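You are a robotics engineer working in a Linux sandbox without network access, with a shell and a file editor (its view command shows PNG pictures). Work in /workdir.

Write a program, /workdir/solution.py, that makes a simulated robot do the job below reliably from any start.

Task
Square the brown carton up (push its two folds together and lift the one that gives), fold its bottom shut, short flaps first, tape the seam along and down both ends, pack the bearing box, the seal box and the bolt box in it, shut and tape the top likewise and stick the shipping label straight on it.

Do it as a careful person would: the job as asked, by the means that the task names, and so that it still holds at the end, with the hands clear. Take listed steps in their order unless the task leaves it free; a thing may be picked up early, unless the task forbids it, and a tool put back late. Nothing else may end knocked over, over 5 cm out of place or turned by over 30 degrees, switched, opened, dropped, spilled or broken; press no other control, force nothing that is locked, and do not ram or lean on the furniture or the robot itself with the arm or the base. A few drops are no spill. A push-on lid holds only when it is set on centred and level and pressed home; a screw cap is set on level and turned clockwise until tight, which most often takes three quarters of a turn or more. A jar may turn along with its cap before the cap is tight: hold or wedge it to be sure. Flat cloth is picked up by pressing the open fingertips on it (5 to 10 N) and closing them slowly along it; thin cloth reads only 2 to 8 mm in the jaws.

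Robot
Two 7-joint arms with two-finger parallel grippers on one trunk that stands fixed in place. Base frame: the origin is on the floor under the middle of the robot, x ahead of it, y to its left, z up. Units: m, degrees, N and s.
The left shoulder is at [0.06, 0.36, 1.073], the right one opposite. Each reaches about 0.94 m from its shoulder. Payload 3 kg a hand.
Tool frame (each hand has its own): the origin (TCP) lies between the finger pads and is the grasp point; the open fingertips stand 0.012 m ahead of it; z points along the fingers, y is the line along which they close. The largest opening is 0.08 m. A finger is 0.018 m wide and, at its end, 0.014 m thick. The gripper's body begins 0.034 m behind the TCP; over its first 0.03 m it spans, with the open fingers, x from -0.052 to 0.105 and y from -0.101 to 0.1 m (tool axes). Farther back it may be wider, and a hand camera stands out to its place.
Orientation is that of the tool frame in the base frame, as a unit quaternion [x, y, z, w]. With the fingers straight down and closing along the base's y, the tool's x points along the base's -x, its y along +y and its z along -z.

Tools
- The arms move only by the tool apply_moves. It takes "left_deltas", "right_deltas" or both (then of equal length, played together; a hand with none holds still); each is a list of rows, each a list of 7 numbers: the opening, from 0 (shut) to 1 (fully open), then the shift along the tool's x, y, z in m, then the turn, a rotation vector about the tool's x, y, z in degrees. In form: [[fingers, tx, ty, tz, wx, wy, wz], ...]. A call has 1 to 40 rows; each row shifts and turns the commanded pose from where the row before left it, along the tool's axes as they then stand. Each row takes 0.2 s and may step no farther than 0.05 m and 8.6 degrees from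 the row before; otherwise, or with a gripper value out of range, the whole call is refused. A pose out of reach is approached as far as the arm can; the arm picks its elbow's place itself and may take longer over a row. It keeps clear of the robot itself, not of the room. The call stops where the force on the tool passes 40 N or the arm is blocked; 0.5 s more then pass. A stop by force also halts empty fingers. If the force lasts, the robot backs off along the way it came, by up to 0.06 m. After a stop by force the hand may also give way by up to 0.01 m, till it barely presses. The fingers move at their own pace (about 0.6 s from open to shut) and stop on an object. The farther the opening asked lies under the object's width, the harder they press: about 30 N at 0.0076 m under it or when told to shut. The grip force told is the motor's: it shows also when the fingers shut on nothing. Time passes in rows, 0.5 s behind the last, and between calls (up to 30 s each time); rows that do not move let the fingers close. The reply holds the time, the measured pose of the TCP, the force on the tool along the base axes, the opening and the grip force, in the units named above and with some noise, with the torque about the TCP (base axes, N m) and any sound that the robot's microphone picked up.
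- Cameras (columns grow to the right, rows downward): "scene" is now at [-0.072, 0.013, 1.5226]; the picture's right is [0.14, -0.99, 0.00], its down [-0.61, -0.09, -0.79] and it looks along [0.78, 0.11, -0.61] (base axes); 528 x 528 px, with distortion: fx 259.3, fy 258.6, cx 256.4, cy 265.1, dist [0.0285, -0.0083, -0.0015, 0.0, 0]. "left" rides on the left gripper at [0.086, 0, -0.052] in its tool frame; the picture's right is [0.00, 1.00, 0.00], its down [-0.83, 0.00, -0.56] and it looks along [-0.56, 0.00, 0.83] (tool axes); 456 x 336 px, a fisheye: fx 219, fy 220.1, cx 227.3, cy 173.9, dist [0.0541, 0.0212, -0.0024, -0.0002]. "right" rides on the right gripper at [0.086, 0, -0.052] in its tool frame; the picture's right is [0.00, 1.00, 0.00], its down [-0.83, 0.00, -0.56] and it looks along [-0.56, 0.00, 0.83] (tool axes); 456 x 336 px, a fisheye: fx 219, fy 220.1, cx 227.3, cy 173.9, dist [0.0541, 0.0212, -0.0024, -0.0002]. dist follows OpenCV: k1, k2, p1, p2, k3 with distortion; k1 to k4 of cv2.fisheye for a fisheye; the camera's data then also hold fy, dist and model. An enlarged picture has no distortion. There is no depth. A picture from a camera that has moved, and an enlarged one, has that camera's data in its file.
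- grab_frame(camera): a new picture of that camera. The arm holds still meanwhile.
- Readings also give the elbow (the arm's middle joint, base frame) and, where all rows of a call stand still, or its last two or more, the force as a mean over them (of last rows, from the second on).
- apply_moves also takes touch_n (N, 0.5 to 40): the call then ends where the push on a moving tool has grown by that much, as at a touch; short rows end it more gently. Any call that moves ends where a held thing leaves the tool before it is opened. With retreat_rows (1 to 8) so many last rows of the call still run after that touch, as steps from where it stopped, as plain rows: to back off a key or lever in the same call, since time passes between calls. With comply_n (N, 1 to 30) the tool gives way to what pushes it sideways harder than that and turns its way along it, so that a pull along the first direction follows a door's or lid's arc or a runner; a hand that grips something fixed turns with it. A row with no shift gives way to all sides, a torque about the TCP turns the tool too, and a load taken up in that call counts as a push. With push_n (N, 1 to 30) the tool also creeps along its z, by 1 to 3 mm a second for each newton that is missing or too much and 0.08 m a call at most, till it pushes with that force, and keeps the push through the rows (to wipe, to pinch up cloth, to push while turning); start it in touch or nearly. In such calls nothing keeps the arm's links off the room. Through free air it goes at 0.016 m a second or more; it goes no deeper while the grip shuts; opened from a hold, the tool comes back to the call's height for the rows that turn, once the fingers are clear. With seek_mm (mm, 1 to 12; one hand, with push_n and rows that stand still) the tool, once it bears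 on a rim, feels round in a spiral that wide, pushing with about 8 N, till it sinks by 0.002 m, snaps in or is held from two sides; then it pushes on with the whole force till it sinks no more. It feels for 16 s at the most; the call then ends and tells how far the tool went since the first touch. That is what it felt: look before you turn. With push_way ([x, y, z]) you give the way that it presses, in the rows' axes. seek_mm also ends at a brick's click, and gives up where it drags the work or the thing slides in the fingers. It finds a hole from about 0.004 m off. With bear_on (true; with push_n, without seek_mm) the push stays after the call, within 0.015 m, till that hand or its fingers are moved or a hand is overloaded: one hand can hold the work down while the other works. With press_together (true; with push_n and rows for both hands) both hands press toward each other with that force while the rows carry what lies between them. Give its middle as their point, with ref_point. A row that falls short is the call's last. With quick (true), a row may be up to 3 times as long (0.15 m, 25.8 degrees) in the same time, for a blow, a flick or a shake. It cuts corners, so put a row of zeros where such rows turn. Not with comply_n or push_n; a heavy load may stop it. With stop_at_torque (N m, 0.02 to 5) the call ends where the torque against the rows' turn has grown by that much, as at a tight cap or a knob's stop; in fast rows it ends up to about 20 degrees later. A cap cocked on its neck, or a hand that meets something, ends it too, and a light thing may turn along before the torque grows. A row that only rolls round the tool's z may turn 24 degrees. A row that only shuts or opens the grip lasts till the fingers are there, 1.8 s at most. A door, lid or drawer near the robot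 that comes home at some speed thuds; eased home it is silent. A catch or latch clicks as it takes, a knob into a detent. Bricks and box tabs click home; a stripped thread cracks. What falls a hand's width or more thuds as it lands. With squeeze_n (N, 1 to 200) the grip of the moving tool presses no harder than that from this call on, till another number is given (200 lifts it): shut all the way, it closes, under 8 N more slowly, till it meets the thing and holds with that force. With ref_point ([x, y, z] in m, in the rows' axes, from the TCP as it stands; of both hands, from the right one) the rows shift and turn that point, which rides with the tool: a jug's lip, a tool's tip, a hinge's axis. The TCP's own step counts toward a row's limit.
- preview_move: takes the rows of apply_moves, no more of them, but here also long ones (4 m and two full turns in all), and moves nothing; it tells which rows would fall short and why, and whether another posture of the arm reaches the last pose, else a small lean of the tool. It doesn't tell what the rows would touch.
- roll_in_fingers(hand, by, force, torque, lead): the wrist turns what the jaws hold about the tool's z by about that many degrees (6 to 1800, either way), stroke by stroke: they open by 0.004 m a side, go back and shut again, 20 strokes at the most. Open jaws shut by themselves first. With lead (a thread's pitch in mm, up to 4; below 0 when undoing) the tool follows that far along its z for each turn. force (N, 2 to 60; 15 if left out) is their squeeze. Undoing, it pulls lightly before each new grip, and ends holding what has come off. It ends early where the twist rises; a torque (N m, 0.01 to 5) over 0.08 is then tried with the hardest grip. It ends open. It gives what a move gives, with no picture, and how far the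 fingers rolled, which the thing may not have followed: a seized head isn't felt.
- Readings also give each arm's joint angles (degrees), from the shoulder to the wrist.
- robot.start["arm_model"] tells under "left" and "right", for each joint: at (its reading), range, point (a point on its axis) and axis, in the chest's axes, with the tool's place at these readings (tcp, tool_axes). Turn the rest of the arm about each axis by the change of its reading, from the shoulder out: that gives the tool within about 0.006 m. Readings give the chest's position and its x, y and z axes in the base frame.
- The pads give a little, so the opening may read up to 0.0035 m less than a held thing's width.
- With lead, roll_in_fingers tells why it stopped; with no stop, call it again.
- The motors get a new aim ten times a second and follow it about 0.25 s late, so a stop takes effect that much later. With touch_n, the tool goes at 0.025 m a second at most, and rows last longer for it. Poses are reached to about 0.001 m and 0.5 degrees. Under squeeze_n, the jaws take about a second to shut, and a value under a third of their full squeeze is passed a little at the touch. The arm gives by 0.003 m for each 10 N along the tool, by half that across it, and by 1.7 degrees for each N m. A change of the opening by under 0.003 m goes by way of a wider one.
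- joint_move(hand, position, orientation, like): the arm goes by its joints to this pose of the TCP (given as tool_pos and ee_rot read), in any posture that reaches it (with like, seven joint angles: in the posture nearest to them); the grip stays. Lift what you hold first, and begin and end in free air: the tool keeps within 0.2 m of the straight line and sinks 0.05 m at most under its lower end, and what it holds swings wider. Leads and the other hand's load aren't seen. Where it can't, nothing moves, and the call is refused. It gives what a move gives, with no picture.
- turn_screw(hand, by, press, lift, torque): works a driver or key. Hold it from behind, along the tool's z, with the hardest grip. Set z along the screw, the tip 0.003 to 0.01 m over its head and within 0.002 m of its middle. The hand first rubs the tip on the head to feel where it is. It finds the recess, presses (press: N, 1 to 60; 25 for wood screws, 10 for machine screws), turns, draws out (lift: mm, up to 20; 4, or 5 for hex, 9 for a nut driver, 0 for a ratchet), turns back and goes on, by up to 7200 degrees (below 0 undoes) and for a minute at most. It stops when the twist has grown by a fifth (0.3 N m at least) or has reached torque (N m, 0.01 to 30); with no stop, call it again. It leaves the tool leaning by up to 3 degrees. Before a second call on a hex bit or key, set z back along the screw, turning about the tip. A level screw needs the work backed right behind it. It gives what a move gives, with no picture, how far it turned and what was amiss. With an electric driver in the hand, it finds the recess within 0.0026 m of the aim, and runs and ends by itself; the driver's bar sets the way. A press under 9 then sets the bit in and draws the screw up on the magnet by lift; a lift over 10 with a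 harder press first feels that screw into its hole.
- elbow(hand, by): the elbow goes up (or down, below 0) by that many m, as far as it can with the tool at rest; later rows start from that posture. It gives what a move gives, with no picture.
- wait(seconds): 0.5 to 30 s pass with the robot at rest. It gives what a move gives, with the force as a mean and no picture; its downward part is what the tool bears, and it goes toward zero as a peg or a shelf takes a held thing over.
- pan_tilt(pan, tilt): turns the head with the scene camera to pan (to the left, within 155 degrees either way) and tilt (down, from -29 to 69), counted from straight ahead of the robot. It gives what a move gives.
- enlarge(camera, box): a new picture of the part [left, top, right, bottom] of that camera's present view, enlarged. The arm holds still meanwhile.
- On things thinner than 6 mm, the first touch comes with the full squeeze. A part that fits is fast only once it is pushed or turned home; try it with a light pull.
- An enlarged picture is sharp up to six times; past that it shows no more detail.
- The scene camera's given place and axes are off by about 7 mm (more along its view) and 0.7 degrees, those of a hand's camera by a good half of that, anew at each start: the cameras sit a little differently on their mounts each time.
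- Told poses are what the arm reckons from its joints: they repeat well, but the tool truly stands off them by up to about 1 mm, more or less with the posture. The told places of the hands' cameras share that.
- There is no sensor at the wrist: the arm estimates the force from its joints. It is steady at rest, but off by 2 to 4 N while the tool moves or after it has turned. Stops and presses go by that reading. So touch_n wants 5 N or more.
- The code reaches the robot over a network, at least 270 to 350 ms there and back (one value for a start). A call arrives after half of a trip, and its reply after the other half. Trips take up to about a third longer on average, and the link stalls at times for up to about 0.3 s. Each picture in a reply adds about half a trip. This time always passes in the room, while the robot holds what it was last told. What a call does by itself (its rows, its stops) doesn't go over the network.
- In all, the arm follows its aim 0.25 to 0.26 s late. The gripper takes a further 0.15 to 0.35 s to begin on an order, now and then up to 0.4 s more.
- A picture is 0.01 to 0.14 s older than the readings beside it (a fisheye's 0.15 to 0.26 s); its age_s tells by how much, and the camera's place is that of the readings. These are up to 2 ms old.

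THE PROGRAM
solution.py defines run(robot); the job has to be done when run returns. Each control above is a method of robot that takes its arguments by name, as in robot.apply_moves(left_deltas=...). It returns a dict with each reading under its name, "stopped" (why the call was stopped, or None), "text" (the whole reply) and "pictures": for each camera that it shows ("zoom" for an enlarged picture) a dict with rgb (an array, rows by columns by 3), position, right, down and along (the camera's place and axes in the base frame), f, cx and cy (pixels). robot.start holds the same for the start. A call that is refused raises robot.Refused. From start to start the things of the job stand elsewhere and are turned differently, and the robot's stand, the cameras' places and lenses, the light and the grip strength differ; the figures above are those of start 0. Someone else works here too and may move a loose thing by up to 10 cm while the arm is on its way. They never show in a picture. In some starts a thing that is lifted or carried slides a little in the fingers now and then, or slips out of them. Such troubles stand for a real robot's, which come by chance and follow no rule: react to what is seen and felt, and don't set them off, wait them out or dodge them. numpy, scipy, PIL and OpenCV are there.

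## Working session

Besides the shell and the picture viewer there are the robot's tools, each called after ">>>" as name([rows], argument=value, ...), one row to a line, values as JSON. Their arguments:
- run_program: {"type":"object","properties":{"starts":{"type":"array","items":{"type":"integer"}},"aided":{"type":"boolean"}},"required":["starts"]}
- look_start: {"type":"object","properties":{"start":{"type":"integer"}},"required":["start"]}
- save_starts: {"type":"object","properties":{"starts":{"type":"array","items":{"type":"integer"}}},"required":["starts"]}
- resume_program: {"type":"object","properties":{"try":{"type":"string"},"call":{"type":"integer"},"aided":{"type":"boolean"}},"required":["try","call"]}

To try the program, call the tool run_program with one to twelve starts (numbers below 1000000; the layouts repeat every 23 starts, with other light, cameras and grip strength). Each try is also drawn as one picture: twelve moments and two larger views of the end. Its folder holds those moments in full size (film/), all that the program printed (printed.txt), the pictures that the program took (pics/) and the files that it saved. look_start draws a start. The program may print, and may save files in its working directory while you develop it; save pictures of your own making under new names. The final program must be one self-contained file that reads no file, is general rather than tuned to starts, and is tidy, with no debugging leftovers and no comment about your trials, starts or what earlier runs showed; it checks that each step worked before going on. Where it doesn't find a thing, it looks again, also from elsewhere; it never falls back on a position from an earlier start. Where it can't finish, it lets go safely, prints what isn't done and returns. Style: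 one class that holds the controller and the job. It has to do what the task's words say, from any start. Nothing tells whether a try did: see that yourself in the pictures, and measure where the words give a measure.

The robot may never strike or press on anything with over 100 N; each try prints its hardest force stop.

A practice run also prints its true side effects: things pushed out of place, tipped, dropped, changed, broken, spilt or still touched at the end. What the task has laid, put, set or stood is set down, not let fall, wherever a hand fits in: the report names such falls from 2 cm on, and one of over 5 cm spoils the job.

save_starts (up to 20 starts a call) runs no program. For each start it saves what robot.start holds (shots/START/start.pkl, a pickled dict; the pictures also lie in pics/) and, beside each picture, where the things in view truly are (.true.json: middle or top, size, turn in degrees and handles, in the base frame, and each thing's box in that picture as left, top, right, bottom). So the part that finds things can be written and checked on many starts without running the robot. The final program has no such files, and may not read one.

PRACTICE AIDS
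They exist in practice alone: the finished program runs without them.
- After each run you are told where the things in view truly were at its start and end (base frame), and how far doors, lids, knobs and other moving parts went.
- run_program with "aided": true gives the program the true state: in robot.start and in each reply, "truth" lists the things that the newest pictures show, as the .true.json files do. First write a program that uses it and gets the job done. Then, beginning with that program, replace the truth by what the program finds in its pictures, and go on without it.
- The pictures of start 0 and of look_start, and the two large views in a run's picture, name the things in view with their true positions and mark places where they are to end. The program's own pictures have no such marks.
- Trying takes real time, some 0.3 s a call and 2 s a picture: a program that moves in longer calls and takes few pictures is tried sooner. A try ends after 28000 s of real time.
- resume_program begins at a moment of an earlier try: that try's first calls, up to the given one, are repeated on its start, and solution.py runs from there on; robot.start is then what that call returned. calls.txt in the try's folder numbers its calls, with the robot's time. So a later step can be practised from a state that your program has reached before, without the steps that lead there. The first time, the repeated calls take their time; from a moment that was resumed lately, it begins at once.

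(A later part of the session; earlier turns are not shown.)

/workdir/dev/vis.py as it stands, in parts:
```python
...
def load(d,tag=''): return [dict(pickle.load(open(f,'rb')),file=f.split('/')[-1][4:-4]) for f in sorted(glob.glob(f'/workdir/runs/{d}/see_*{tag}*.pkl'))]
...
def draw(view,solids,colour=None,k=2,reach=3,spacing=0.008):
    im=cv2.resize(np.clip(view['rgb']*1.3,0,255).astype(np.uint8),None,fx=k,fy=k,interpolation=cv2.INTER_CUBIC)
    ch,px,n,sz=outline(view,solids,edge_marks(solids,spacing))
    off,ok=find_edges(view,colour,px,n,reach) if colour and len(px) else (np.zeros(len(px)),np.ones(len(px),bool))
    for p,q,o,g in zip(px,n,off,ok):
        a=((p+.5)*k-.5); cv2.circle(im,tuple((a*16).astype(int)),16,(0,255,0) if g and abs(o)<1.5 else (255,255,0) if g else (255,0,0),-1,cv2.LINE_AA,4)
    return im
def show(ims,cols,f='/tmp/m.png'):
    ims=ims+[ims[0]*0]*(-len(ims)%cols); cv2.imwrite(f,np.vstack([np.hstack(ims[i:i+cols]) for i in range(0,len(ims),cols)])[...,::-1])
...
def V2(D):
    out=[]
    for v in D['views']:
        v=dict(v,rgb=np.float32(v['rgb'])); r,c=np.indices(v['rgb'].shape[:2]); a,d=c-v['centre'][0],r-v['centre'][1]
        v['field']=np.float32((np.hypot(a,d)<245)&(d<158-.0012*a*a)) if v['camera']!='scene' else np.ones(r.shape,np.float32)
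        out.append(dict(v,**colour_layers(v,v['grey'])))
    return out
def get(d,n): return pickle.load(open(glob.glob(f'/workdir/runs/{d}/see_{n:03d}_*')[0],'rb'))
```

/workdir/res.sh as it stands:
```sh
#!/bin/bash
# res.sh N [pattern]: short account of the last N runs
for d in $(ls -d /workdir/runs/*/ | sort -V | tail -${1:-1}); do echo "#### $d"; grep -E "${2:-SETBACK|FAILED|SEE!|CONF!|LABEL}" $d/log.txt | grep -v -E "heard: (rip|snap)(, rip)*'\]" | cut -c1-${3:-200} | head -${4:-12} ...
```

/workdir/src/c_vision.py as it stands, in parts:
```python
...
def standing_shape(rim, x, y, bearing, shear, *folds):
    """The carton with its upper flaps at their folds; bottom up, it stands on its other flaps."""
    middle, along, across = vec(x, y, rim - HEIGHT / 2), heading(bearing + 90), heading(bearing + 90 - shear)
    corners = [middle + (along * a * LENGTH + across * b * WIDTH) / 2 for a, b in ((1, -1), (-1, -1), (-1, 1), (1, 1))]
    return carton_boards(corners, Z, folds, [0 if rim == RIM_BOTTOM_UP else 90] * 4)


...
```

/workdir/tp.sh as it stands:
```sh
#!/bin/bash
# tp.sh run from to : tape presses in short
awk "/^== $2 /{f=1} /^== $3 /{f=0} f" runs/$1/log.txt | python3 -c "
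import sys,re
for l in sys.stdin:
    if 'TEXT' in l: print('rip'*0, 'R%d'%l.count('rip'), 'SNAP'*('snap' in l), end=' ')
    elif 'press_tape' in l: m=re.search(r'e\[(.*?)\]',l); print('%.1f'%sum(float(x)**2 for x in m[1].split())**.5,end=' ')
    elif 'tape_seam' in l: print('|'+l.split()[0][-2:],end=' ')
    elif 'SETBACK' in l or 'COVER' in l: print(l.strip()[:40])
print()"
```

>>> run_program(starts=[5,6,7,23], aided=true)

```text
start 5: the program ran to its end; ended at 429 s after 202 calls; force stops 5, the hardest at 40 N; side effects: pk carton back bottom is still touched; pk carton front bottom is still touched; picture: runs/063_start5/film.png
truly, at the start (base frame, m): brown carton middle [0.667, 0.054, 0.742], turned -71.0 degrees; bearing box middle [0.779, 0.391, 0.752], turned -92.0 degrees; brown carton inside top [0.625, 0.04, 0.818], turned -71.0 degrees; seal box middle [0.748, 0.278, 0.75], turned -64.0 degrees; bolt box middle [0.908, 0.168, 0.757], turned -105.0 degrees; shipping label middle [0.917, 0.313, 0.815], turned -101.0 degrees; brown carton left bottom flap middle [0.577, 0.055, 0.748], turned to 0.0 degrees (shut 90.0, open 0.0); brown carton front bottom flap middle [0.583, 0.026, 0.742], turned to 0.0 degrees (shut 90.0, open 0.0); brown carton back bottom flap middle [0.631, -0.116, 0.751], turned to 0.0 degrees (shut 90.0, open 0.0); brown carton left wall middle [0.657, 0.083, 0.748], turned to 2.0 degrees (shut 90.0, open 0.0); brown carton back wall middle [0.715, -0.088, 0.751], turned to 178.0 degrees (shut 90.0, open 0.0)
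truly, at the end (base frame, m): brown carton middle [0.617, -0.115, 0.866], turned -33.0 degrees; bearing box middle [0.779, 0.391, 0.752], turned -92.0 degrees; brown carton inside top [0.658, -0.051, 0.911], turned -33.0 degrees; seal box middle [0.748, 0.278, 0.75], turned -64.0 degrees; bolt box middle [0.908, 0.168, 0.757], turned -105.0 degrees; shipping label middle [0.917, 0.313, 0.815], turned -101.0 degrees; brown carton left bottom flap middle [0.602, -0.016, 0.913], turned to 89.7 degrees (shut 90.0, open 0.0); brown carton right wall middle [0.751, -0.11, 0.866], turned to 87.4 degrees (shut 90.0, open 0.0); brown carton front bottom flap middle [0.637, -0.083, 0.918], turned to 88.6 degrees (shut 90.0, open 0.0); brown carton left wall middle [0.571, 0.006, 0.866], turned to 87.4 degrees (shut 90.0, open 0.0); brown carton back bottom flap middle [0.685, -0.022, 0.918], turned to 89.0 degrees (shut 90.0, open 0.0); brown carton right bottom flap middle [0.72, -0.088, 0.913], turned to 89.7 degrees (shut 90.0, open 0.0); brown carton right top flap middle [0.751, -0.11, 0.782], turned to 0.0 degrees (shut 90.0, open 0.0); blue tape gun middle [0.826, -0.16, 0.767], turned 41.0 degrees; brown carton back wall middle [0.705, 0.01, 0.866], turned to 92.6 degrees (shut 90.0, open 0.0); brown carton left top flap middle [0.571, 0.006, 0.782], turned to 0.0 degrees (shut 90.0, open 0.0)
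truly, parts that move: brown carton left bottom flap turns from 90 (shut) to 0 (open) degrees: 0 at the start, 0 to 112.2 on the way, 89.7 at the end; brown carton front bottom flap turns from 90 (shut) to 0 (open) degrees: 0 at the start, 0 to 90.4 on the way, 88.6 at the end; brown carton back bottom flap turns from 90 (shut) to 0 (open) degrees: 0 at the start, -0.1 to 90.2 on the way, 89 at the end; brown carton left wall turns from 90 (shut) to 0 (open) degrees: 2 at the start, 2 to 135 on the way, 87.4 at the end; brown carton back wall turns from 90 (shut) to 0 (open) degrees: 178 at the start, 45 to 178 on the way, 92.6 at the end; brown carton right bottom flap turns from 90 (shut) to 0 (open) degrees: -0 at the start, -0 to 107.7 on the way, 89.7 at the end; brown carton left top flap turns from 90 (shut) to 0 (open) degrees: 0 at the start, 0 to 0 on the way, 0 at the end; brown carton front top flap turns from 90 (shut) to 0 (open) degrees: 0 at the start, 0 to 3.1 on the way, 0.3 at the end
Setback in taking the tape gun: stopped in row 11 (right hand): the held thing left the tool; the commanded pose is now the measured one
Setback in taking the tape gun: stopped in row 16 (right hand): the held thing left the tool; the commanded pose is now the measured one
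Setback in taking the tape gun: stopped in row 4 (right hand): the force on the tool passed its limit at 40 N (the readings are from after the stop); the commanded pose is now the measured one
Setback in taking the tape gun: stopped in row 4 (right hand): the force on the tool passed its limit at 40 N (the readings are from after the stop); the commanded pose is now the measured one
Setback in taking the tape gun: stopped in row 4 (right hand): the force on the tool passed its limit at 40 N (the readings are from after the stop); the commanded pose is now the measured one
Setback in taking the tape gun: stopped in row 4 (right hand): the force on the tool passed its limit at 40 N (the readings are from after the stop); the commanded pose is now the measured one
Setback in taking the tape gun: stopped in row 4 (right hand): the force on the tool passed its limit at 40 N (the readings are from after the stop); the commanded pose is now the measured one

start 6: the program ran to its end; ended at 1352 s after 615 calls; force stops 0; side effects: none; picture: runs/063_start6/film.png
truly, at the start (base frame, m): brown carton middle [0.667, 0.03, 0.742], turned -77.0 degrees; bearing box middle [0.671, 0.323, 0.752], turned -65.0 degrees; brown carton inside top [0.624, 0.019, 0.818], turned -77.0 degrees; seal box middle [0.788, 0.245, 0.75], turned -123.0 degrees; bolt box middle [0.917, 0.19, 0.757], turned -104.0 degrees; shipping label middle [0.787, 0.388, 0.815], turned -85.0 degrees; brown carton front bottom flap middle [0.581, 0.009, 0.742], turned to 0.0 degrees (shut 90.0, open 0.0); brown carton left bottom flap middle [0.578, 0.039, 0.748], turned to 0.0 degrees (shut 90.0, open 0.0); brown carton back bottom flap middle [0.615, -0.137, 0.751], turned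 to 0.0 degrees (shut 90.0, open 0.0); brown carton left wall middle [0.66, 0.059, 0.748], turned to 2.0 degrees (shut 90.0, open 0.0); brown carton back wall middle [0.702, -0.116, 0.751], turned to 178.0 degrees (shut 90.0, open 0.0); label feeder middle [0.813, 0.39, 0.777], turned -85.0 degrees; brown carton left top flap middle [0.743, 0.079, 0.748], turned to 0.0 degrees (shut 90.0, open 0.0); brown carton front top flap middle [0.754, 0.05, 0.742], turned to 0.0 degrees (shut 90.0, open 0.0); brown carton back top flap middle [0.788, -0.096, 0.751], turned to 0.0 degrees (shut 90.0, open 0.0)
truly, at the end (base frame, m): brown carton middle [0.624, -0.13, 0.793], turned 150.0 degrees; shipping label middle [0.676, -0.032, 0.845], turned -120.0 degrees; brown carton left top flap middle [0.719, -0.099, 0.839], turned to 89.7 degrees (shut 90.0, open 0.0); brown carton right top flap middle [0.602, -0.026, 0.839], turned to 89.7 degrees (shut 90.0, open 0.0); brown carton front top flap middle [0.644, -0.097, 0.843], turned to 90.0 degrees (shut 90.0, open 0.0); brown carton back top flap middle [0.677, -0.028, 0.843], turned to 90.0 degrees (shut 90.0, open 0.0); brown carton right wall middle [0.568, -0.008, 0.792], turned to 87.5 degrees (shut 90.0, open 0.0); brown carton left wall middle [0.753, -0.116, 0.792], turned to 87.5 degrees (shut 90.0, open 0.0); brown carton back wall middle [0.696, 0.005, 0.792], turned to 92.5 degrees (shut 90.0, open 0.0); blue tape gun middle [0.8, -0.371, 0.769], turned 24.0 degrees
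truly, parts that move: brown carton front bottom flap turns from 90 (shut) to 0 (open) degrees: 0 at the start, -0.1 to 90.4 on the way, 89.9 at the end; brown carton left bottom flap turns from 90 (shut) to 0 (open) degrees: 0 at the start, 0 to 110.1 on the way, 89.7 at the end; brown carton back bottom flap turns from 90 (shut) to 0 (open) degrees: 0 at the start, -0.2 to 90.3 on the way, 89.9 at the end; brown carton left wall turns from 90 (shut) to 0 (open) degrees: 2 at the start, 2 to 135 on the way, 87.5 at the end; brown carton back wall turns from 90 (shut) to 0 (open) degrees: 178 at the start, 45 to 178 on the way, 92.5 at the end; brown carton left top flap turns from 90 (shut) to 0 (open) degrees: 0 at the start, -74.3 to 105.5 on the way, 89.7 at the end; brown carton front top flap turns from 90 (shut) to 0 (open) degrees: 0 at the start, -77.9 to 90.3 on the way, 90 at the end; brown carton back top flap turns from 90 (shut) to 0 (open) degrees: 0 at the start, -77.3 to 90.3 on the way, 90 at the end
Setback in packing the bolt box: the bolt box cannot be gripped
Setback in sticking the label on: the label has moved

start 7: the program ran to its end; ended at 527 s after 249 calls; force stops 1, the hardest at 40 N; side effects: none; picture: runs/063_start7/film.png
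truly, at the start (base frame, m): bearing box middle [0.659, 0.329, 0.752], turned -95.0 degrees; brown carton inside top [0.68, 0.029, 0.818], turned -94.0 degrees; seal box middle [0.658, 0.219, 0.75], turned -99.0 degrees; bolt box middle [0.922, 0.164, 0.757], turned -95.0 degrees; shipping label middle [0.751, 0.272, 0.815], turned -81.0 degrees; brown carton back bottom flap middle [0.624, -0.117, 0.751], turned to 0.0 degrees (shut 90.0, open 0.0); brown carton back wall middle [0.713, -0.124, 0.751], turned to 178.0 degrees (shut 90.0, open 0.0); brown carton back top flap middle [0.802, -0.131, 0.751], turned to 0.0 degrees (shut 90.0, open 0.0); brown carton front bottom flap middle [0.636, 0.032, 0.742], turned to 0.0 degrees (shut 90.0, open 0.0); brown carton left bottom flap middle [0.642, 0.062, 0.748], turned to 0.0 degrees (shut 90.0, open 0.0); blue tape gun middle [0.81, -0.353, 0.769], turned 2.0 degrees; brown carton left wall middle [0.727, 0.055, 0.748], turned to 2.0 degrees (shut 90.0, open 0.0); label feeder middle [0.777, 0.276, 0.777], turned -81.0 degrees; brown carton front top flap middle [0.813, 0.019, 0.742], turned to 0.0 degrees (shut 90.0, open 0.0); brown carton left top flap middle [0.812, 0.049, 0.748], turned to 0.0 degrees (shut 90.0, open 0.0)
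truly, at the end (base frame, m): brown carton middle [0.664, -0.139, 0.866], turned -18.0 degrees; bearing box middle [0.659, 0.329, 0.752], turned -95.0 degrees; brown carton inside top [0.688, -0.066, 0.911], turned -18.0 degrees; seal box middle [0.658, 0.219, 0.75], turned -99.0 degrees; bolt box middle [0.922, 0.164, 0.757], turned -95.0 degrees; shipping label middle [0.751, 0.272, 0.815], turned -81.0 degrees; brown carton front bottom flap middle [0.676, -0.103, 0.917], turned to 89.9 degrees (shut 90.0, open 0.0); brown carton right bottom flap middle [0.756, -0.087, 0.913], turned to 89.7 degrees (shut 90.0, open 0.0); brown carton left bottom flap middle [0.625, -0.047, 0.913], turned to 89.7 degrees (shut 90.0, open 0.0); brown carton back bottom flap middle [0.706, -0.031, 0.917], turned to 89.9 degrees (shut 90.0, open 0.0); brown carton left wall middle [0.589, -0.033, 0.866], turned to 87.7 degrees (shut 90.0, open 0.0); brown carton right wall middle [0.792, -0.101, 0.866], turned to 87.7 degrees (shut 90.0, open 0.0); brown carton back wall middle [0.718, 0.005, 0.866], turned to 92.3 degrees (shut 90.0, open 0.0); brown carton front top flap middle [0.664, -0.138, 0.778], turned to 0.7 degrees (shut 90.0, open 0.0); brown carton left top flap middle [0.589, -0.033, 0.782], turned to 0.0 degrees (shut 90.0, open 0.0); brown carton right top flap middle [0.792, -0.101, 0.782], turned to 0.0 degrees (shut 90.0, open 0.0)
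truly, parts that move: brown carton back bottom flap turns from 90 (shut) to 0 (open) degrees: 0 at the start, 0 to 90.3 on the way, 89.9 at the end; brown carton back wall turns from 90 (shut) to 0 (open) degrees: 178 at the start, 45 to 178 on the way, 92.3 at the end; brown carton back top flap turns from 90 (shut) to 0 (open) degrees: 0 at the start, -3.8 to 1.5 on the way, -1.4 at the end; brown carton front bottom flap turns from 90 (shut) to 0 (open) degrees: 0 at the start, 0 to 90.4 on the way, 89.9 at the end; brown carton left bottom flap turns from 90 (shut) to 0 (open) degrees: 0 at the start, 0 to 108.5 on the way, 89.7 at the end; brown carton left wall turns from 90 (shut) to 0 (open) degrees: 2 at the start, 2 to 135 on the way, 87.7 at the end; brown carton front top flap turns from 90 (shut) to 0 (open) degrees: 0 at the start, 0 to 2.9 on the way, 0.7 at the end; brown carton left top flap turns from 90 (shut) to 0 (open) degrees: 0 at the start, 0 to 0 on the way, 0 at the end
Setback in shutting and taping the bottom: stopped in row 5 (right hand): the force on the tool passed its limit at 40 N (the readings are from after the stop); the commanded pose is now the measured one
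Setback in sliding the carton round: joint_move was refused: it found no way there; nothing moved
Setback in sliding the carton round: joint_move was refused: it found no way there; nothing moved
Setback in sliding the carton round: joint_move was refused: it found no way there; nothing moved
Setback in sliding the carton round: joint_move was refused: it found no way there; nothing moved
Setback in sliding the carton round: joint_move was refused: it found no way there; nothing moved
Setback in sliding the carton round: joint_move was refused: it found no way there; nothing moved

start 23: the program ran to its end; ended at 1238 s after 543 calls; force stops 0; side effects: none; picture: runs/063_start23/film.png
truly, at the start (base frame, m): brown carton middle [0.674, 0.072, 0.742], turned -89.0 degrees; bearing box middle [0.608, 0.34, 0.752], turned -78.0 degrees; brown carton inside top [0.63, 0.071, 0.818], turned -89.0 degrees; seal box middle [0.603, 0.251, 0.75], turned -85.0 degrees; bolt box middle [0.924, 0.163, 0.757], turned -101.0 degrees; shipping label middle [0.768, 0.316, 0.815], turned -56.0 degrees; label feeder middle [0.79, 0.33, 0.777], turned -56.0 degrees; brown carton back bottom flap middle [0.589, -0.08, 0.751], turned to 0.0 degrees (shut 90.0, open 0.0); brown carton left bottom flap middle [0.589, 0.1, 0.748], turned to 0.0 degrees (shut 90.0, open 0.0); brown carton front bottom flap middle [0.585, 0.07, 0.742], turned to 0.0 degrees (shut 90.0, open 0.0); brown carton left wall middle [0.674, 0.102, 0.748], turned to 2.0 degrees (shut 90.0, open 0.0); brown carton back wall middle [0.678, -0.078, 0.751], turned to 178.0 degrees (shut 90.0, open 0.0); brown carton left top flap middle [0.758, 0.104, 0.748], turned to 0.0 degrees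 (shut 90.0, open 0.0)
truly, at the end (base frame, m): brown carton middle [0.625, -0.13, 0.793], turned 150.0 degrees; shipping label middle [0.677, -0.032, 0.845], turned -120.0 degrees; brown carton left top flap middle [0.72, -0.098, 0.839], turned to 89.7 degrees (shut 90.0, open 0.0); brown carton right top flap middle [0.603, -0.026, 0.839], turned to 89.7 degrees (shut 90.0, open 0.0); brown carton front top flap middle [0.645, -0.097, 0.843], turned to 90.0 degrees (shut 90.0, open 0.0); brown carton back top flap middle [0.679, -0.028, 0.843], turned to 90.0 degrees (shut 90.0, open 0.0); brown carton right wall middle [0.569, -0.008, 0.792], turned to 87.7 degrees (shut 90.0, open 0.0); brown carton left wall middle [0.754, -0.116, 0.792], turned to 87.7 degrees (shut 90.0, open 0.0); brown carton back wall middle [0.698, 0.005, 0.792], turned to 92.3 degrees (shut 90.0, open 0.0); blue tape gun middle [0.858, -0.372, 0.769], turned 2.0 degrees
truly, parts that move: brown carton back bottom flap turns from 90 (shut) to 0 (open) degrees: 0 at the start, 0 to 90.3 on the way, 89.9 at the end; brown carton left bottom flap turns from 90 (shut) to 0 (open) degrees: 0 at the start, 0 to 110.4 on the way, 89.7 at the end; brown carton front bottom flap turns from 90 (shut) to 0 (open) degrees: 0 at the start, 0 to 90.4 on the way, 89.9 at the end; brown carton left wall turns from 90 (shut) to 0 (open) degrees: 2 at the start, 2 to 135 on the way, 87.7 at the end; brown carton back wall turns from 90 (shut) to 0 (open) degrees: 178 at the start, 45 to 178 on the way, 92.3 at the end; brown carton left top flap turns from 90 (shut) to 0 (open) degrees: 0 at the start, -75 to 106.8 on the way, 89.7 at the end; brown carton back top flap turns from 90 (shut) to 0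 (open) degrees: 0 at the start, -77.8 to 90.3 on the way, 90 at the end; brown carton front top flap turns from 90 (shut) to 0 (open) degrees: 0 at the start, -78.4 to 90.4 on the way, 90 at the end
Setback in sticking the label on: the label has moved
```

```bash
cd /workdir; ./res.sh 4 "SETBACK|FAILED|SEE!|CONF!|LABEL True" 130 12 | grep -v "^Setback"; grep -B9 -A12 -m1 "row 16" runs/063_start5/log.txt | cut -c1-150
```

```text
#### /workdir/runs/063_start5/
    SEE! 14 carton [664 -66  59  92  90  92  90  94] a0.65 err [ 1. -0. -0.  2. -0.  2.  0.  5.] cpu 1.3
SETBACK RuntimeError('stopped in row 11 (right hand): the held thing left the tool; the commanded pose is now the measured one') {
SETBACK RuntimeError('stopped in row 16 (right hand): the held thing left the tool; the commanded pose is now the measured one') {
    SEE! 19 tape gun [ 707 -244 -138] a0.35 err [ -45.  135. -143.] cpu 0.3
    SEE! 20 tape gun [ 784 -173   41] a0.72 err [ 32. 206.  36.] cpu 0.3
SETBACK RuntimeError('stopped in row 4 (right hand): the force on the tool passed its limit at 40 N (the readings are from after t
    SEE! 21 tape gun [ 706 -244 -137] a0.44 err [ -83.  -76. -178.] cpu 0.3
    SEE! 22 tape gun [ 783 -175   41] a0.71 err [-7. -7.  0.] cpu 0.3
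SETBACK RuntimeError('stopped in row 4 (right hand): the force on the tool passed its limit at 40 N (the readings are from after t
    SEE! 23 tape gun [ 706 -244 -136] a0.43 err [ -83.  -76. -177.] cpu 0.2
    SEE! 24 tape gun [ 783 -174   41] a0.71 err [-7. -7.  0.] cpu 0.3
SETBACK RuntimeError('stopped in row 4 (right hand): the force on the tool passed its limit at 40 N (the readings are from after t
== 3 shutting and taping the bottom t=196.2

#### /workdir/runs/063_start6/
    SEE! 14 carton [663 -67  59  92  90  92  90  93] a0.65 err [ 0. -0. -0.  2. -0.  2.  0.  3.] cpu 1.4
    CONF! 33 bearing box [ 0. -0.] a0.60
    SEE! 42 label [998 202 -31] a0.34 err [ 211. -186.  -36.] cpu 0.1
    CONF! 48 bolt box [-3.  1.] a0.55
    CONF! 51 bolt box [-3.  1.] a0.55
    CONF! 54 bolt box [-2.  0.] a0.56
    CONF! 57 bolt box [-3.  0.] a0.52
SETBACK RuntimeError('the bolt box cannot be gripped') {'left': [8, 54, 10, 53, -8, 72, -164], 'right': [-10, -7, 6, 122, 9, 68, -
    SEE! 59 label [960 199  -4] a0.45 err [ 173. -189.   -9.] cpu 0.1
    CONF! 62 bolt box [-3.  1.] a0.53
    CONF! 65 bolt box [-3.  0.] a0.53
    CONF! 68 bolt box [-3.  1.] a0.55
== 14 end t=1350.5

#### /workdir/runs/063_start7/
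    SEE! 8 carton [644 -95  56  82  16  -6  -2   4] a0.15 err [-16. -35.  56.  -8.  16.  -6.  -2.   4.] cpu 3.0
    SEE! 10 carton [628 -99  47  78   5  -3 -44   3] a0.19 err [-32. -39.  47. -12.   5.  -3. -44.   3.] cpu 2.8
    SEE! 12 carton [643 -95  55  84  -1  -3  -5   1] a0.12 err [-18. -35.  55.  -6.  -1.  -3.  -5.   1.] cpu 2.8
    SEE! 19 carton [661 -63  59  92  90  94  90  90] a0.68 err [-0.  1.  0.  2.  0.  4.  0.  1.] cpu 1.5
SETBACK RuntimeError('stopped in row 5 (right hand): the force on the tool passed its limit at 40 N (the readings are from after t
SETBACK RuntimeError('joint_move was refused: it found no way there; nothing moved') {'left': [4, -4, 20, 110, 6, 67, -37], 'right
SETBACK RuntimeError('joint_move was refused: it found no way there; nothing moved') {'left': [4, -4, 20, 110, 6, 67, -37], 'right
SETBACK RuntimeError('joint_move was refused: it found no way there; nothing moved') {'left': [4, -4, 20, 110, 6, 67, -37], 'right
SETBACK RuntimeError('joint_move was refused: it found no way there; nothing moved') {'left': [4, -4, 20, 110, 6, 67, -37], 'right
SETBACK RuntimeError('joint_move was refused: it found no way there; nothing moved') {'left': [4, -4, 20, 110, 6, 67, -37], 'right
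SETBACK RuntimeError('joint_move was refused: it found no way there; nothing moved') {'left': [4, -4, 20, 110, 6, 67, -37], 'right
FAILED KeyboardInterrupt()
== 3 shutting and taping the bottom t=231.1

#### /workdir/runs/063_start23/
    CONF! 47 bolt box [-1.  1.] a0.53
    CONF! 50 bolt box [-2.  1.] a0.56
    CONF! 71 label [0. 0.] a0.00
SETBACK RuntimeError('the label has moved') {'left': [19, 34, -9, 114, -93, 26, 42], 'right': [-12, -7, 8, 123, 9, 68, -116]}
    LABEL True (array([  0.6773,  -0.0314, -30.6921]), np.float64(0.8598382749326146)) [0.677, -0.032, 0.845] -120.0 0 (array([ 0.
== 14 end t=1236.9

  overlook:916         jm right [ 5 25 -6 84  2 83 -1]
    SEE 17 tape gun [ 752 -379    5] a0.97 err [0. 1. 1.] cpu 0.3
    plan right [-24  38  31  79 -20  75   4] margin 14 cpu 0.5
  take_gun:1265        jm right [-24  38  31  79 -20  75   4]
  take_gun:1266        t304 | r [ 752 -379  849] e[ 0.2 -0.3  0.4] F[ 1  1 -1] o64 
    CONF 18 tape gun [-0. -1.] a1.00
  take_gun:1268        t307 | r [ 752 -379  769] e[ 0.1 -0.2  0. ] F[0 0 0] o64 
  take_gun:1269        t309 | r [ 752 -379  769] e[-0.4 -0.2 -0.2] F[1 1 0] o22 
  take_gun:1273        t312 | r [ 752 -380  869] e[-0.2 -0.5 -0. ] F[ 1  0 -5] o22 
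      TEXT ['heard: thud', 'stopped in row 16 (right hand): the held thing left the tool; the commanded pose is now the measured one']
  take_gun:1274        t316 | r [ 707 -329 1007] e[0. 0. 0.] F[1 0 0] o0 
SETBACK RuntimeError('stopped in row 16 (right hand): the held thing left the tool; the commanded pose is now the measured one') {'left': [12, 24, 24,
  withdraw:797         t317 | r [ 707 -328 1008] e[-0.4  1.5  0.5] F[0 0 0] o12 
  withdraw:798         t319 | r [ 700 -346 1032] e[-0.4  1.7  0.3] F[ 0 -1 -1] o12 
  park:774             t320 | r [ 700 -346 1087] e[-0.2  1.3  0.7] F[ 0 -1  0] o12 
  park:782             t325 | r [ 712 -221 1166] e[-0.5  0.4 -0.2] F[ 2  1 -2] o80 
  overlook:916         jm right [ 4 25 -6 84  2 83 -2]
    SEE! 19 tape gun [ 707 -244 -138] a0.35 err [ -45.  135. -143.] cpu 0.3
  find:873             t330 | r [ 630 -360 1089] e[ 0.3  0.2 -1.2] F[1 2 0] o80 
    SEE! 20 tape gun [ 784 -173   41] a0.72 err [ 32. 206.  36.] cpu 0.3
  find:877             t332 | r [ 700 -360 1061] e[-0.3 -0.3  0.7] F[0 0 0] o80 
    plan right [ -2  53  33  55 -28  85 -15] margin 15 cpu 0.5
```

View /workdir/runs/063_start5/film.png

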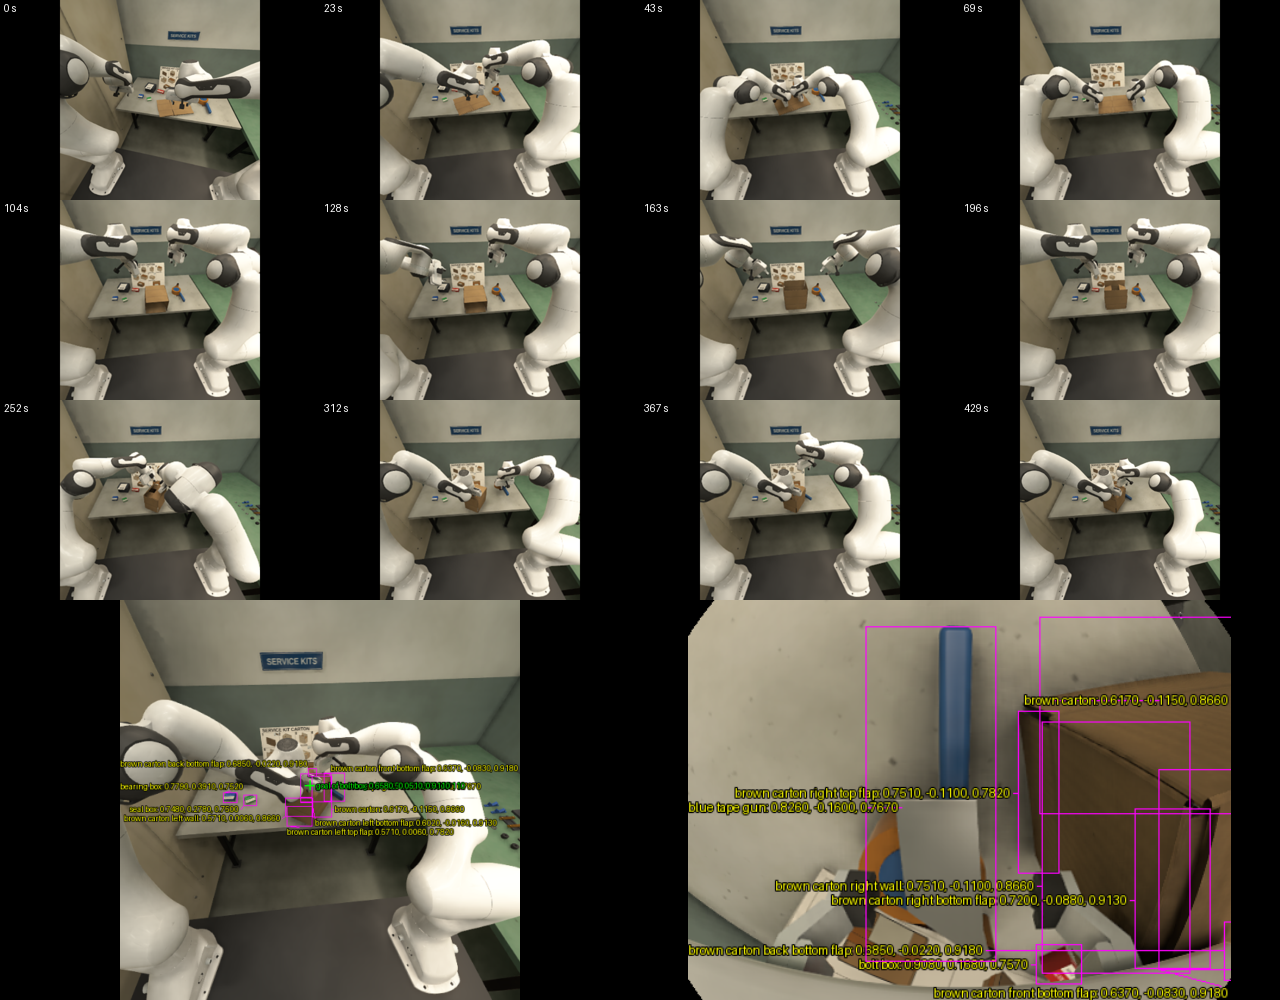

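```bash
cd /workdir && grep -B26 -A16 -m1 "SETBACK" runs/063_start7/log.txt | grep -v -E "TEXT .'heard|HEARD" | cut -c1-165; for r in 062_start0 062_start3 063_start5 063_start7 063_start6; do python3 - <<E
import pickle,glob
f=sorted(glob.glob('runs/$r/see_*held.pkl'))
print('$r',[pickle.load(open(x,'rb'))['state']['right_grip_force'] for x in f])
E
done
```

```text
  tape_seam:1331       t388 | l [703   8 956] e[0.5 0.8 0.1] F[-4  3  4] o36 
  tape_seam:1333       t390 | l [694  -8 934] e[1.3 1.8 7.4] F[-5  8 19] o80 
  tape_seam:1334       t412 | r [ 527   14 1096] e[0.  0.5 1.4] F[-5  4  2] o22 
  tape_seam:1336       t423 | r [404  86 980] e[-0.1  0.2  0.3] F[-4  3 -2] o22 
  press_tape_on:1304   t424 | r [405  85 980] e[-0.6 -0.4  0.1] F[-4  4 -3] o22 
  press_tape_on:1304   t425 | r [406  85 979] e[-0.2  0.1 -0.5] F[-6  3 -3] o22 
  press_tape_on:1304   t426 | r [408  84 980] e[-0.1 -0.3  0.1] F[-4  3 -2] o22 
  press_tape_on:1304   t427 | r [409  83 979] e[ 0.2  0.2 -0.7] F[-4  2 -2] o22 
  press_tape_on:1304   t428 | r [411  82 980] e[ 0.3 -0.3  0.2] F[-4  2 -4] o22 
  press_tape_on:1304   t429 | r [411  82 979] e[-0.7  0.5 -0.2] F[-5  2 -2] o22 
  press_tape_on:1304   t430 | r [413  81 980] e[-0.3 -0.2  0.3] F[-6  3 -1] o22 
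  press_tape_on:1304   t431 | r [414  80 979] e[ 0.1 -0.4 -0.2] F[-5  4 -2] o22 
  press_tape_on:1304   t432 | r [415  80 980] e[-0.7  0.4  0.3] F[-5  4 -2] o22 
  press_tape_on:1304   t434 | r [416  79 980] e[-1.   0.9  0.9] F[-7  5 -1] o22 
  press_tape_on:1304   t435 | r [417  79 981] e[-1.3  1.2  1.3] F[-8  5  0] o22 
  press_tape_on:1304   t436 | r [418  78 981] e[-1.5  1.4  1.2] F[-9  6  2] o22 
  press_tape_on:1304   t437 | r [418  78 981] e[-2.7  2.   1.3] F[-10   6   2] o22 
  tape_seam:1339       t442 | r [415  80 948] e[-5.9  4.1  3.8] F[-18   8  10] o25 
  tape_seam:1341       t453 | r [ 458   55 1027] e[-6.2  4.6  6. ] F[-23   9  19] o26 
  tape_seam:1341       t454 | r [ 464   51 1033] e[-6.4  4.6  6.1] F[-24   8  21] o26 
      TEXT ['stopped in row 5 (right hand): the force on the tool passed its limit at 40 N (the readings are from after the stop); the commanded pose is now the meas
  tape_seam:1341       t456 | r [ 470   48 1036] e[0. 0. 0.] F[-6  4 -4] o23 
SETBACK RuntimeError('stopped in row 5 (right hand): the force on the tool passed its limit at 40 N (the readings are from after the stop); the commanded pose is now
  put_gun_back:1287    t469 | r [ 776 -365  789] e[-1.1  3.6 -2.5] F[ 0  0 -4] o22 
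  put_gun_back:1289    t471 | r [ 776 -365  770] e[-1.5  3.7 -3.2] F[ 0 -1 -2] o22 
  put_gun_back:1290    t472 | r [ 776 -365  771] e[-1.5  3.4 -2.7] F[-1 -1  1] o56 
  put_gun_back:1292    t474 | r [ 775 -365  868] e[-2.   3.1 -3.3] F[0 0 2] o56 
  withdraw:797         t475 | r [ 775 -365  869] e[-1.8  3.2 -2.9] F[-1 -1  1] o68 
  withdraw:798         t477 | r [ 777 -365  908] e[-1.4  3.2 -3.2] F[-1  1  3] o68 
  withdraw:797         t478 | l [697  -9 934] e[-0.4  0.4  0. ] F[-3  3  8] o80 
  withdraw:798         t480 | l [703   1 969] e[-0.4  0.5 -0.9] F[-4  3  3] o80 
  park:774             t481 | l [ 702    1 1086] e[-0.9  0.5 -1. ] F[-4  3  4] o80 | r [ 778 -366 1084] e[-0.3  2.2 -2.8] F[1 0 1] o68 
  park:782             t489 | r [ 713 -222 1166] e[ 0.2 -0.1 -0.5] F[ 3 -2  0] o80 
    SEE 23 carton [690 -67  71  91  88  89  90  89] a0.92 err [ 0.  0. -0.  1. -2. -1.  0. -1.] cpu 1.1
    COVER tape 0.925
    COVER tape 0.700
SETBACK RuntimeError('joint_move was refused: it found no way there; nothing moved') {'left': [4, -4, 20, 110, 6, 67, -37], 'right': [0, 22, 13, 76, 3, 84, -97]}
  withdraw:797         t493 | r [ 713 -222 1166] e[ 0.2 -0.1 -0.5] F[ 3 -2  0] o80 
062_start0 [29.7, 29.7]
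062_start3 [22.1, 22.7, 22.3, 22.4, 22.1]
063_start5 []
063_start7 [26.2]
063_start6 [36.9, 36.7]
```

```bash
cd /workdir && awk '/^== 9/{f=1} /^== 10/{f=0} f' runs/063_start6/log.txt | grep -E "SEE.*bolt|drag_box.*(\| l)|SETB" | cut -c1-110 | sed -n '1,22p;$p'; awk '/^== 9/{f=1} /^== 10/{f=0} f' runs/063_start6/log.txt | grep -E "SEE.*bolt" | cut -c1-60;  awk '/^== 9/{f=1} /^== 10/{f=0} f' runs/063_start23/log.txt | grep -E "SEE.*bolt" | cut -c1-60
```

```text
    SEE 44 bolt box [916 190  76] a0.80 err [-1.  0. -0.] cpu 0.1
  drag_box:1435        t690 | l [918 190 849] e[-0.1 -0.1 -0.1] F[ 1  1 -1] o20 
  drag_box:1437        t691 | l [918 190 801] e[-0.  -0.3  0.5] F[ 0 -1 -1] o20 
  drag_box:1438        t697 | l [834 190 786] e[-0.5 -0.1  1.9] F[0 1 5] o20 
  drag_box:1439        t698 | l [835 190 796] e[-0.3  0.1 -0.4] F[ 2  2 -2] o20 
  drag_box:1440        t700 | l [835 190 950] e[ 0.1 -0.3 -0.4] F[ 2  0 -2] o20 
    SEE 47 bolt box [837 190  75] a0.94 err [-2.  0.  0.] cpu 0.2
  drag_box:1435        t714 | l [828 191 846] e[-0.2  0.4 -0.4] F[ 1  0 -2] o20 
  drag_box:1437        t715 | l [829 190 799] e[ 0.1 -0.1  0.8] F[1 2 1] o20 
  drag_box:1438        t717 | l [831 190 786] e[-0.3 -0.1  1.8] F[0 0 2] o20 
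  drag_box:1439        t719 | l [831 191 796] e[ 0.2  0.6 -0.5] F[ 0  1 -1] o20 
  drag_box:1440        t720 | l [832 191 949] e[ 0.3  0.4 -0.6] F[2 3 0] o20 
    SEE 50 bolt box [840 190  75] a0.94 err [-2.  0.  0.] cpu 0.1
  drag_box:1435        t734 | l [832 190 847] e[ 0.5 -0.   0.5] F[0 2 0] o20 
  drag_box:1437        t736 | l [832 190 798] e[ 0.6 -0.1  0.3] F[1 1 0] o20 
  drag_box:1438        t737 | l [834 190 786] e[ 0.4 -0.5  1.8] F[0 1 3] o20 
  drag_box:1439        t739 | l [834 191 796] e[-0.1  0.5 -0.4] F[ 1  3 -1] o20 
  drag_box:1440        t741 | l [834 191 950] e[ 0.1  0.6 -0.3] F[ 0  1 -2] o20 
    SEE 53 bolt box [843 190  76] a0.87 err [-2. -0.  1.] cpu 0.1
  drag_box:1435        t754 | l [851 190 847] e[0.5 0.2 0.3] F[ 1  2 -1] o20 
  drag_box:1437        t756 | l [850 190 799] e[0.  0.5 0.4] F[ 2  2 -2] o20 
  drag_box:1438        t758 | l [837 190 786] e[0.7 0.2 1.6] F[5 1 2] o20 
    SEE 70 bolt box [833 189  76] a0.96 err [-3.  1.  1.] cpu 0.2
    SEE 44 bolt box [916 190  76] a0.80 err [-1.  0. -0.] cp
    SEE 47 bolt box [837 190  75] a0.94 err [-2.  0.  0.] cp
    SEE 50 bolt box [840 190  75] a0.94 err [-2.  0.  0.] cp
    SEE 53 bolt box [843 190  76] a0.87 err [-2. -0.  1.] cp
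    SEE 56 bolt box [835 190  77] a0.89 err [-2.  0.  0.] cp
    SEE 61 bolt box [838 190  77] a0.91 err [-1.  1.  0.] cp
    SEE 64 bolt box [839 189  77] a0.91 err [-3.  0.  0.] cp
    SEE 67 bolt box [842 189  77] a0.91 err [-2. -0. -0.] cp
    SEE 70 bolt box [833 189  76] a0.96 err [-3.  1.  1.] cp
    SEE 43 bolt box [923 163  77] a0.98 err [-1.  0. -2.] cp
    SEE 46 bolt box [843 201  77] a0.98 err [-2.  1.  0.] cp
    SEE 49 bolt box [845 200  78] a0.93 err [-2.  1.  1.] cp
    SEE 52 bolt box [836 201  79] a0.93 err [-2.  1.  1.] cp
```

```bash
cd /workdir && for r in 063_start7 063_start6 063_start23; do ./tp.sh $r 3 4 | grep -v COVER; ./tp.sh $r 12 13 | grep -v COVER; done; awk '/^== 3/{f=1} f' runs/063_start7/log.txt | grep -v -E "TEXT|press_tape|fold_long|park|slide" | cut -c1-120 | sed -n '5,40p'
```

```text
|19 |23 0.6 0.5 0.9 0.6 0.8 0.4 0.5 0.1 1.3 2.8 3.7 |25 |26 0.9 0.6 0.6 0.5 0.5 0.5 0.5 0.4 0.8 1.6 3.0  R3  |29 |31 |33  R2   R2   R2  |34 |36 0.7 0.5 0.3 0.8 0.5 0.9 0.5 0.5 0.9 1.6 2.2 2.4 3.6 |39 |41 |41  R0  |41 SETBACK RuntimeError('stopped in row 5 (
SETBACK RuntimeError('joint_move was ref
SETBACK RuntimeError('joint_move was ref
SETBACK RuntimeError('joint_move was ref
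SETBACK RuntimeError('joint_move was ref
SETBACK RuntimeError('joint_move was ref
SETBACK RuntimeError('joint_move was ref






    CONF 18 carton [-0.  0.] a0.93
    SEE! 19 carton [661 -63  59  92  90  94  90  90] a0.68 err [-0.  1.  0.  2.  0.  4.  0.  1.] cpu 1.5
  overlook:916         jm right [ 5 25 -6 84  2 84 -2]
    SEE 20 tape gun [ 777 -372    2] a1.00 err [ 0. -1.  0.] cpu 0.3
    plan right [-22  44  32  70 -22  79   7] margin 15 cpu 0.4
  take_gun:1265        jm right [-22  44  32  70 -22  79   7]
  take_gun:1266        t314 | r [ 777 -372  849] e[-0.3 -0.3 -0.1] F[-1  1  1] o64 
    CONF 21 tape gun [ 0. -0.] a1.00
  take_gun:1268        t316 | r [ 777 -372  769] e[-0.3 -0.2  0.2] F[0 3 3] o64 
  take_gun:1269        t318 | r [ 777 -372  769] e[ 0.2  0.  -0.2] F[-2  1  1] o22 
  take_gun:1273        t322 | r [ 777 -371  868] e[-0.6  0.2 -0.5] F[-2  0 -3] o22 
  take_gun:1274        t329 | r [ 740 -239 1080] e[-0.2  0.7  0.2] F[-6  3 -2] o22 
    HANDLE 22 [-3.1  2.6  4.   0.6] a0.82 [60.5 -0.2  6.6] [-32.9  17.8  -4.7]
  tape_seam:1319       t331 | l [597 -24 933] e[ 0.2 -0.5  4.7] F[-1  4 10] o36 
  tape_seam:1323       t333 | r [ 922 -220  939] e[-0.  -0.2 -0.4] F[-5  3 -3] o22 
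  tape_seam:1325       t350 | r [ 903 -211  977] e[ 1.  -2.7 -0.8] F[ 0  0 -4] o22 
  tape_seam:1326       t364 | r [ 749 -118 1121] e[ 0.1 -0.7 -0.5] F[-7  4 -2] o22 
  tape_seam:1329       t383 | r [ 692  -83 1105] e[0.8 0.3 4.9] F[-4  3 10] o22 
    HEARD 3 {'rip'} [60  0  7] [-33  17  -4]
  tape_seam:1331       t388 | l [703   8 956] e[0.5 0.8 0.1] F[-4  3  4] o36 
  tape_seam:1333       t390 | l [694  -8 934] e[1.3 1.8 7.4] F[-5  8 19] o80 
  tape_seam:1334       t412 | r [ 527   14 1096] e[0.  0.5 1.4] F[-5  4  2] o22 
    HEARD 6 {'rip'} [60  0  7] [-33  18  -4]
  tape_seam:1336       t423 | r [404  86 980] e[-0.1  0.2  0.3] F[-4  3 -2] o22 
  tape_seam:1339       t442 | r [415  80 948] e[-5.9  4.1  3.8] F[-18   8  10] o25 
  tape_seam:1341       t453 | r [ 458   55 1027] e[-6.2  4.6  6. ] F[-23   9  19] o26 
  tape_seam:1341       t454 | r [ 464   51 1033] e[-6.4  4.6  6.1] F[-24   8  21] o26 
  tape_seam:1341       t456 | r [ 470   48 1036] e[0. 0. 0.] F[-6  4 -4] o23 
SETBACK RuntimeError('stopped in row 5 (right hand): the force on the tool passed its limit at 40 N (the readings are fr
  put_gun_back:1287    t469 | r [ 776 -365  789] e[-1.1  3.6 -2.5] F[ 0  0 -4] o22 
  put_gun_back:1289    t471 | r [ 776 -365  770] e[-1.5  3.7 -3.2] F[ 0 -1 -2] o22 
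  put_gun_back:1290    t472 | r [ 776 -365  771] e[-1.5  3.4 -2.7] F[-1 -1  1] o56 
  put_gun_back:1292    t474 | r [ 775 -365  868] e[-2.   3.1 -3.3] F[0 0 2] o56 
  withdraw:797         t475 | r [ 775 -365  869] e[-1.8  3.2 -2.9] F[-1 -1  1] o68 
  withdraw:798         t477 | r [ 777 -365  908] e[-1.4  3.2 -3.2] F[-1  1  3] o68 
  withdraw:797         t478 | l [697  -9 934] e[-0.4  0.4  0. ] F[-3  3  8] o80 
```

```bash
cd /workdir && cat > /tmp/v1.py <<'E'
exec(open('/workdir/dev/vis.py').read())
ims=[]
for n in (23,8,10):
    D=get('063_start7',n)
    for v in V2(D): ims.append(draw(v,standing_shape(D['job']['rim'],*D['values']),'carton',k=1.3) if n==23 else cv2.resize(v['rgb'].astype(np.uint8),None,fx=1.3,fy=1.3))
show(ims[:4],2)
E
python3 /tmp/v1.py; grep -A6 "SEE! 8 " runs/063_start7/log.txt | cut -c1-150; grep -B8 "SEE! 8 " runs/063_start7/log.txt | cut -c1-150
```

```text
    SEE! 8 carton [644 -95  56  82  16  -6  -2   4] a0.15 err [-16. -35.  56.  -8.  16.  -6.  -2.   4.] cpu 3.0
  find:873             t162 | l [ 495  105 1196] e[-0.1  0.2 -0.5] F[-2  5  0] o80 | r [ 642 -221 1196] e[-0.1  0.6 -0.4] F[ 3 -1  1] o80 
    SEE 9 carton [659 -60   0  91   3   0   0   0] a0.97 err [-1. -0.  0.  1.  3. -0.  0.  0.] cpu 1.3
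  find:877             t166 | l [ 564  105 1167] e[-1.4  0.2  0.5] F[-2  2  3] o80 | r [ 712 -222 1167] e[-0.3 -0.   0.2] F[ 0 -1  2] o80 
== 2 folding the short bottom flaps t=166.2
    SEE! 10 carton [628 -99  47  78   5  -3 -44   3] a0.19 err [-32. -39.  47. -12.   5.  -3. -44.   3.] cpu 2.8
  find:873             t175 | l [ 495  105 1196] e[ 0.2  0.  -0.1] F[-2  3  2] o80 | r [ 642 -222 1197] e[-0.1 -0.2  0.1] F[ 0 -3  2] o80 
    CONF 7 carton [0. 0.] a0.94
  stand_bottom_u:1105  t138 | l [666  94 820] e[-0.3  0.1 -0.2] F[-3  3  1] o80 | r [ 658 -193  820] e[ 0.1 -0.1  0.2] F[ 1 -2  0] o80 
  tip:1090             t140 | l [666  74 821] e[0.8 5.  0.5] F[-2 12  2] o80 | r [ 659 -174  821] e[ 0.4 -5.2  0.2] F[  2 -10   2] o80 
  tip:1094             t144 | l [663  64 901] e[ 1.1  5.1 -0.6] F[-2 11  3] o80 | r [ 662 -183  901] e[ 0.3 -4.9  0.1] F[ -2 -10   1] o80 
  set_down:1085        t146 | l [663  63 877] e[ 1.2  5.  -0.2] F[-1 13  2] o80 | r [ 663 -183  877] e[ 1.  -4.9 -0.1] F[ -1 -10   1] o80 
  set_down:1086        t147 | l [664  64 868] e[2.3 5.1 1.1] F[-2 13  6] o80 | r [ 663 -184  869] e[ 1.2 -5.1  1.6] F[  0 -11   3] o80 
  set_down:1087        t149 | l [662  81 867] e[ 0.5  0.  -0.1] F[-2  1  2] o80 | r [ 662 -202  867] e[-0.1 -0.5 -0.1] F[-2  2  1] o80 
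  park:774             t151 | l [ 662   82 1086] e[ 0.2  0.7 -0. ] F[0 2 1] o80 | r [ 662 -202 1086] e[-0.1 -0.  -0.2] F[-3  0  1] o80 
    SEE! 8 carton [644 -95  56  82  16  -6  -2   4] a0.15 err [-16. -35.  56.  -8.  16.  -6.  -2.   4.] cpu 3.0
```

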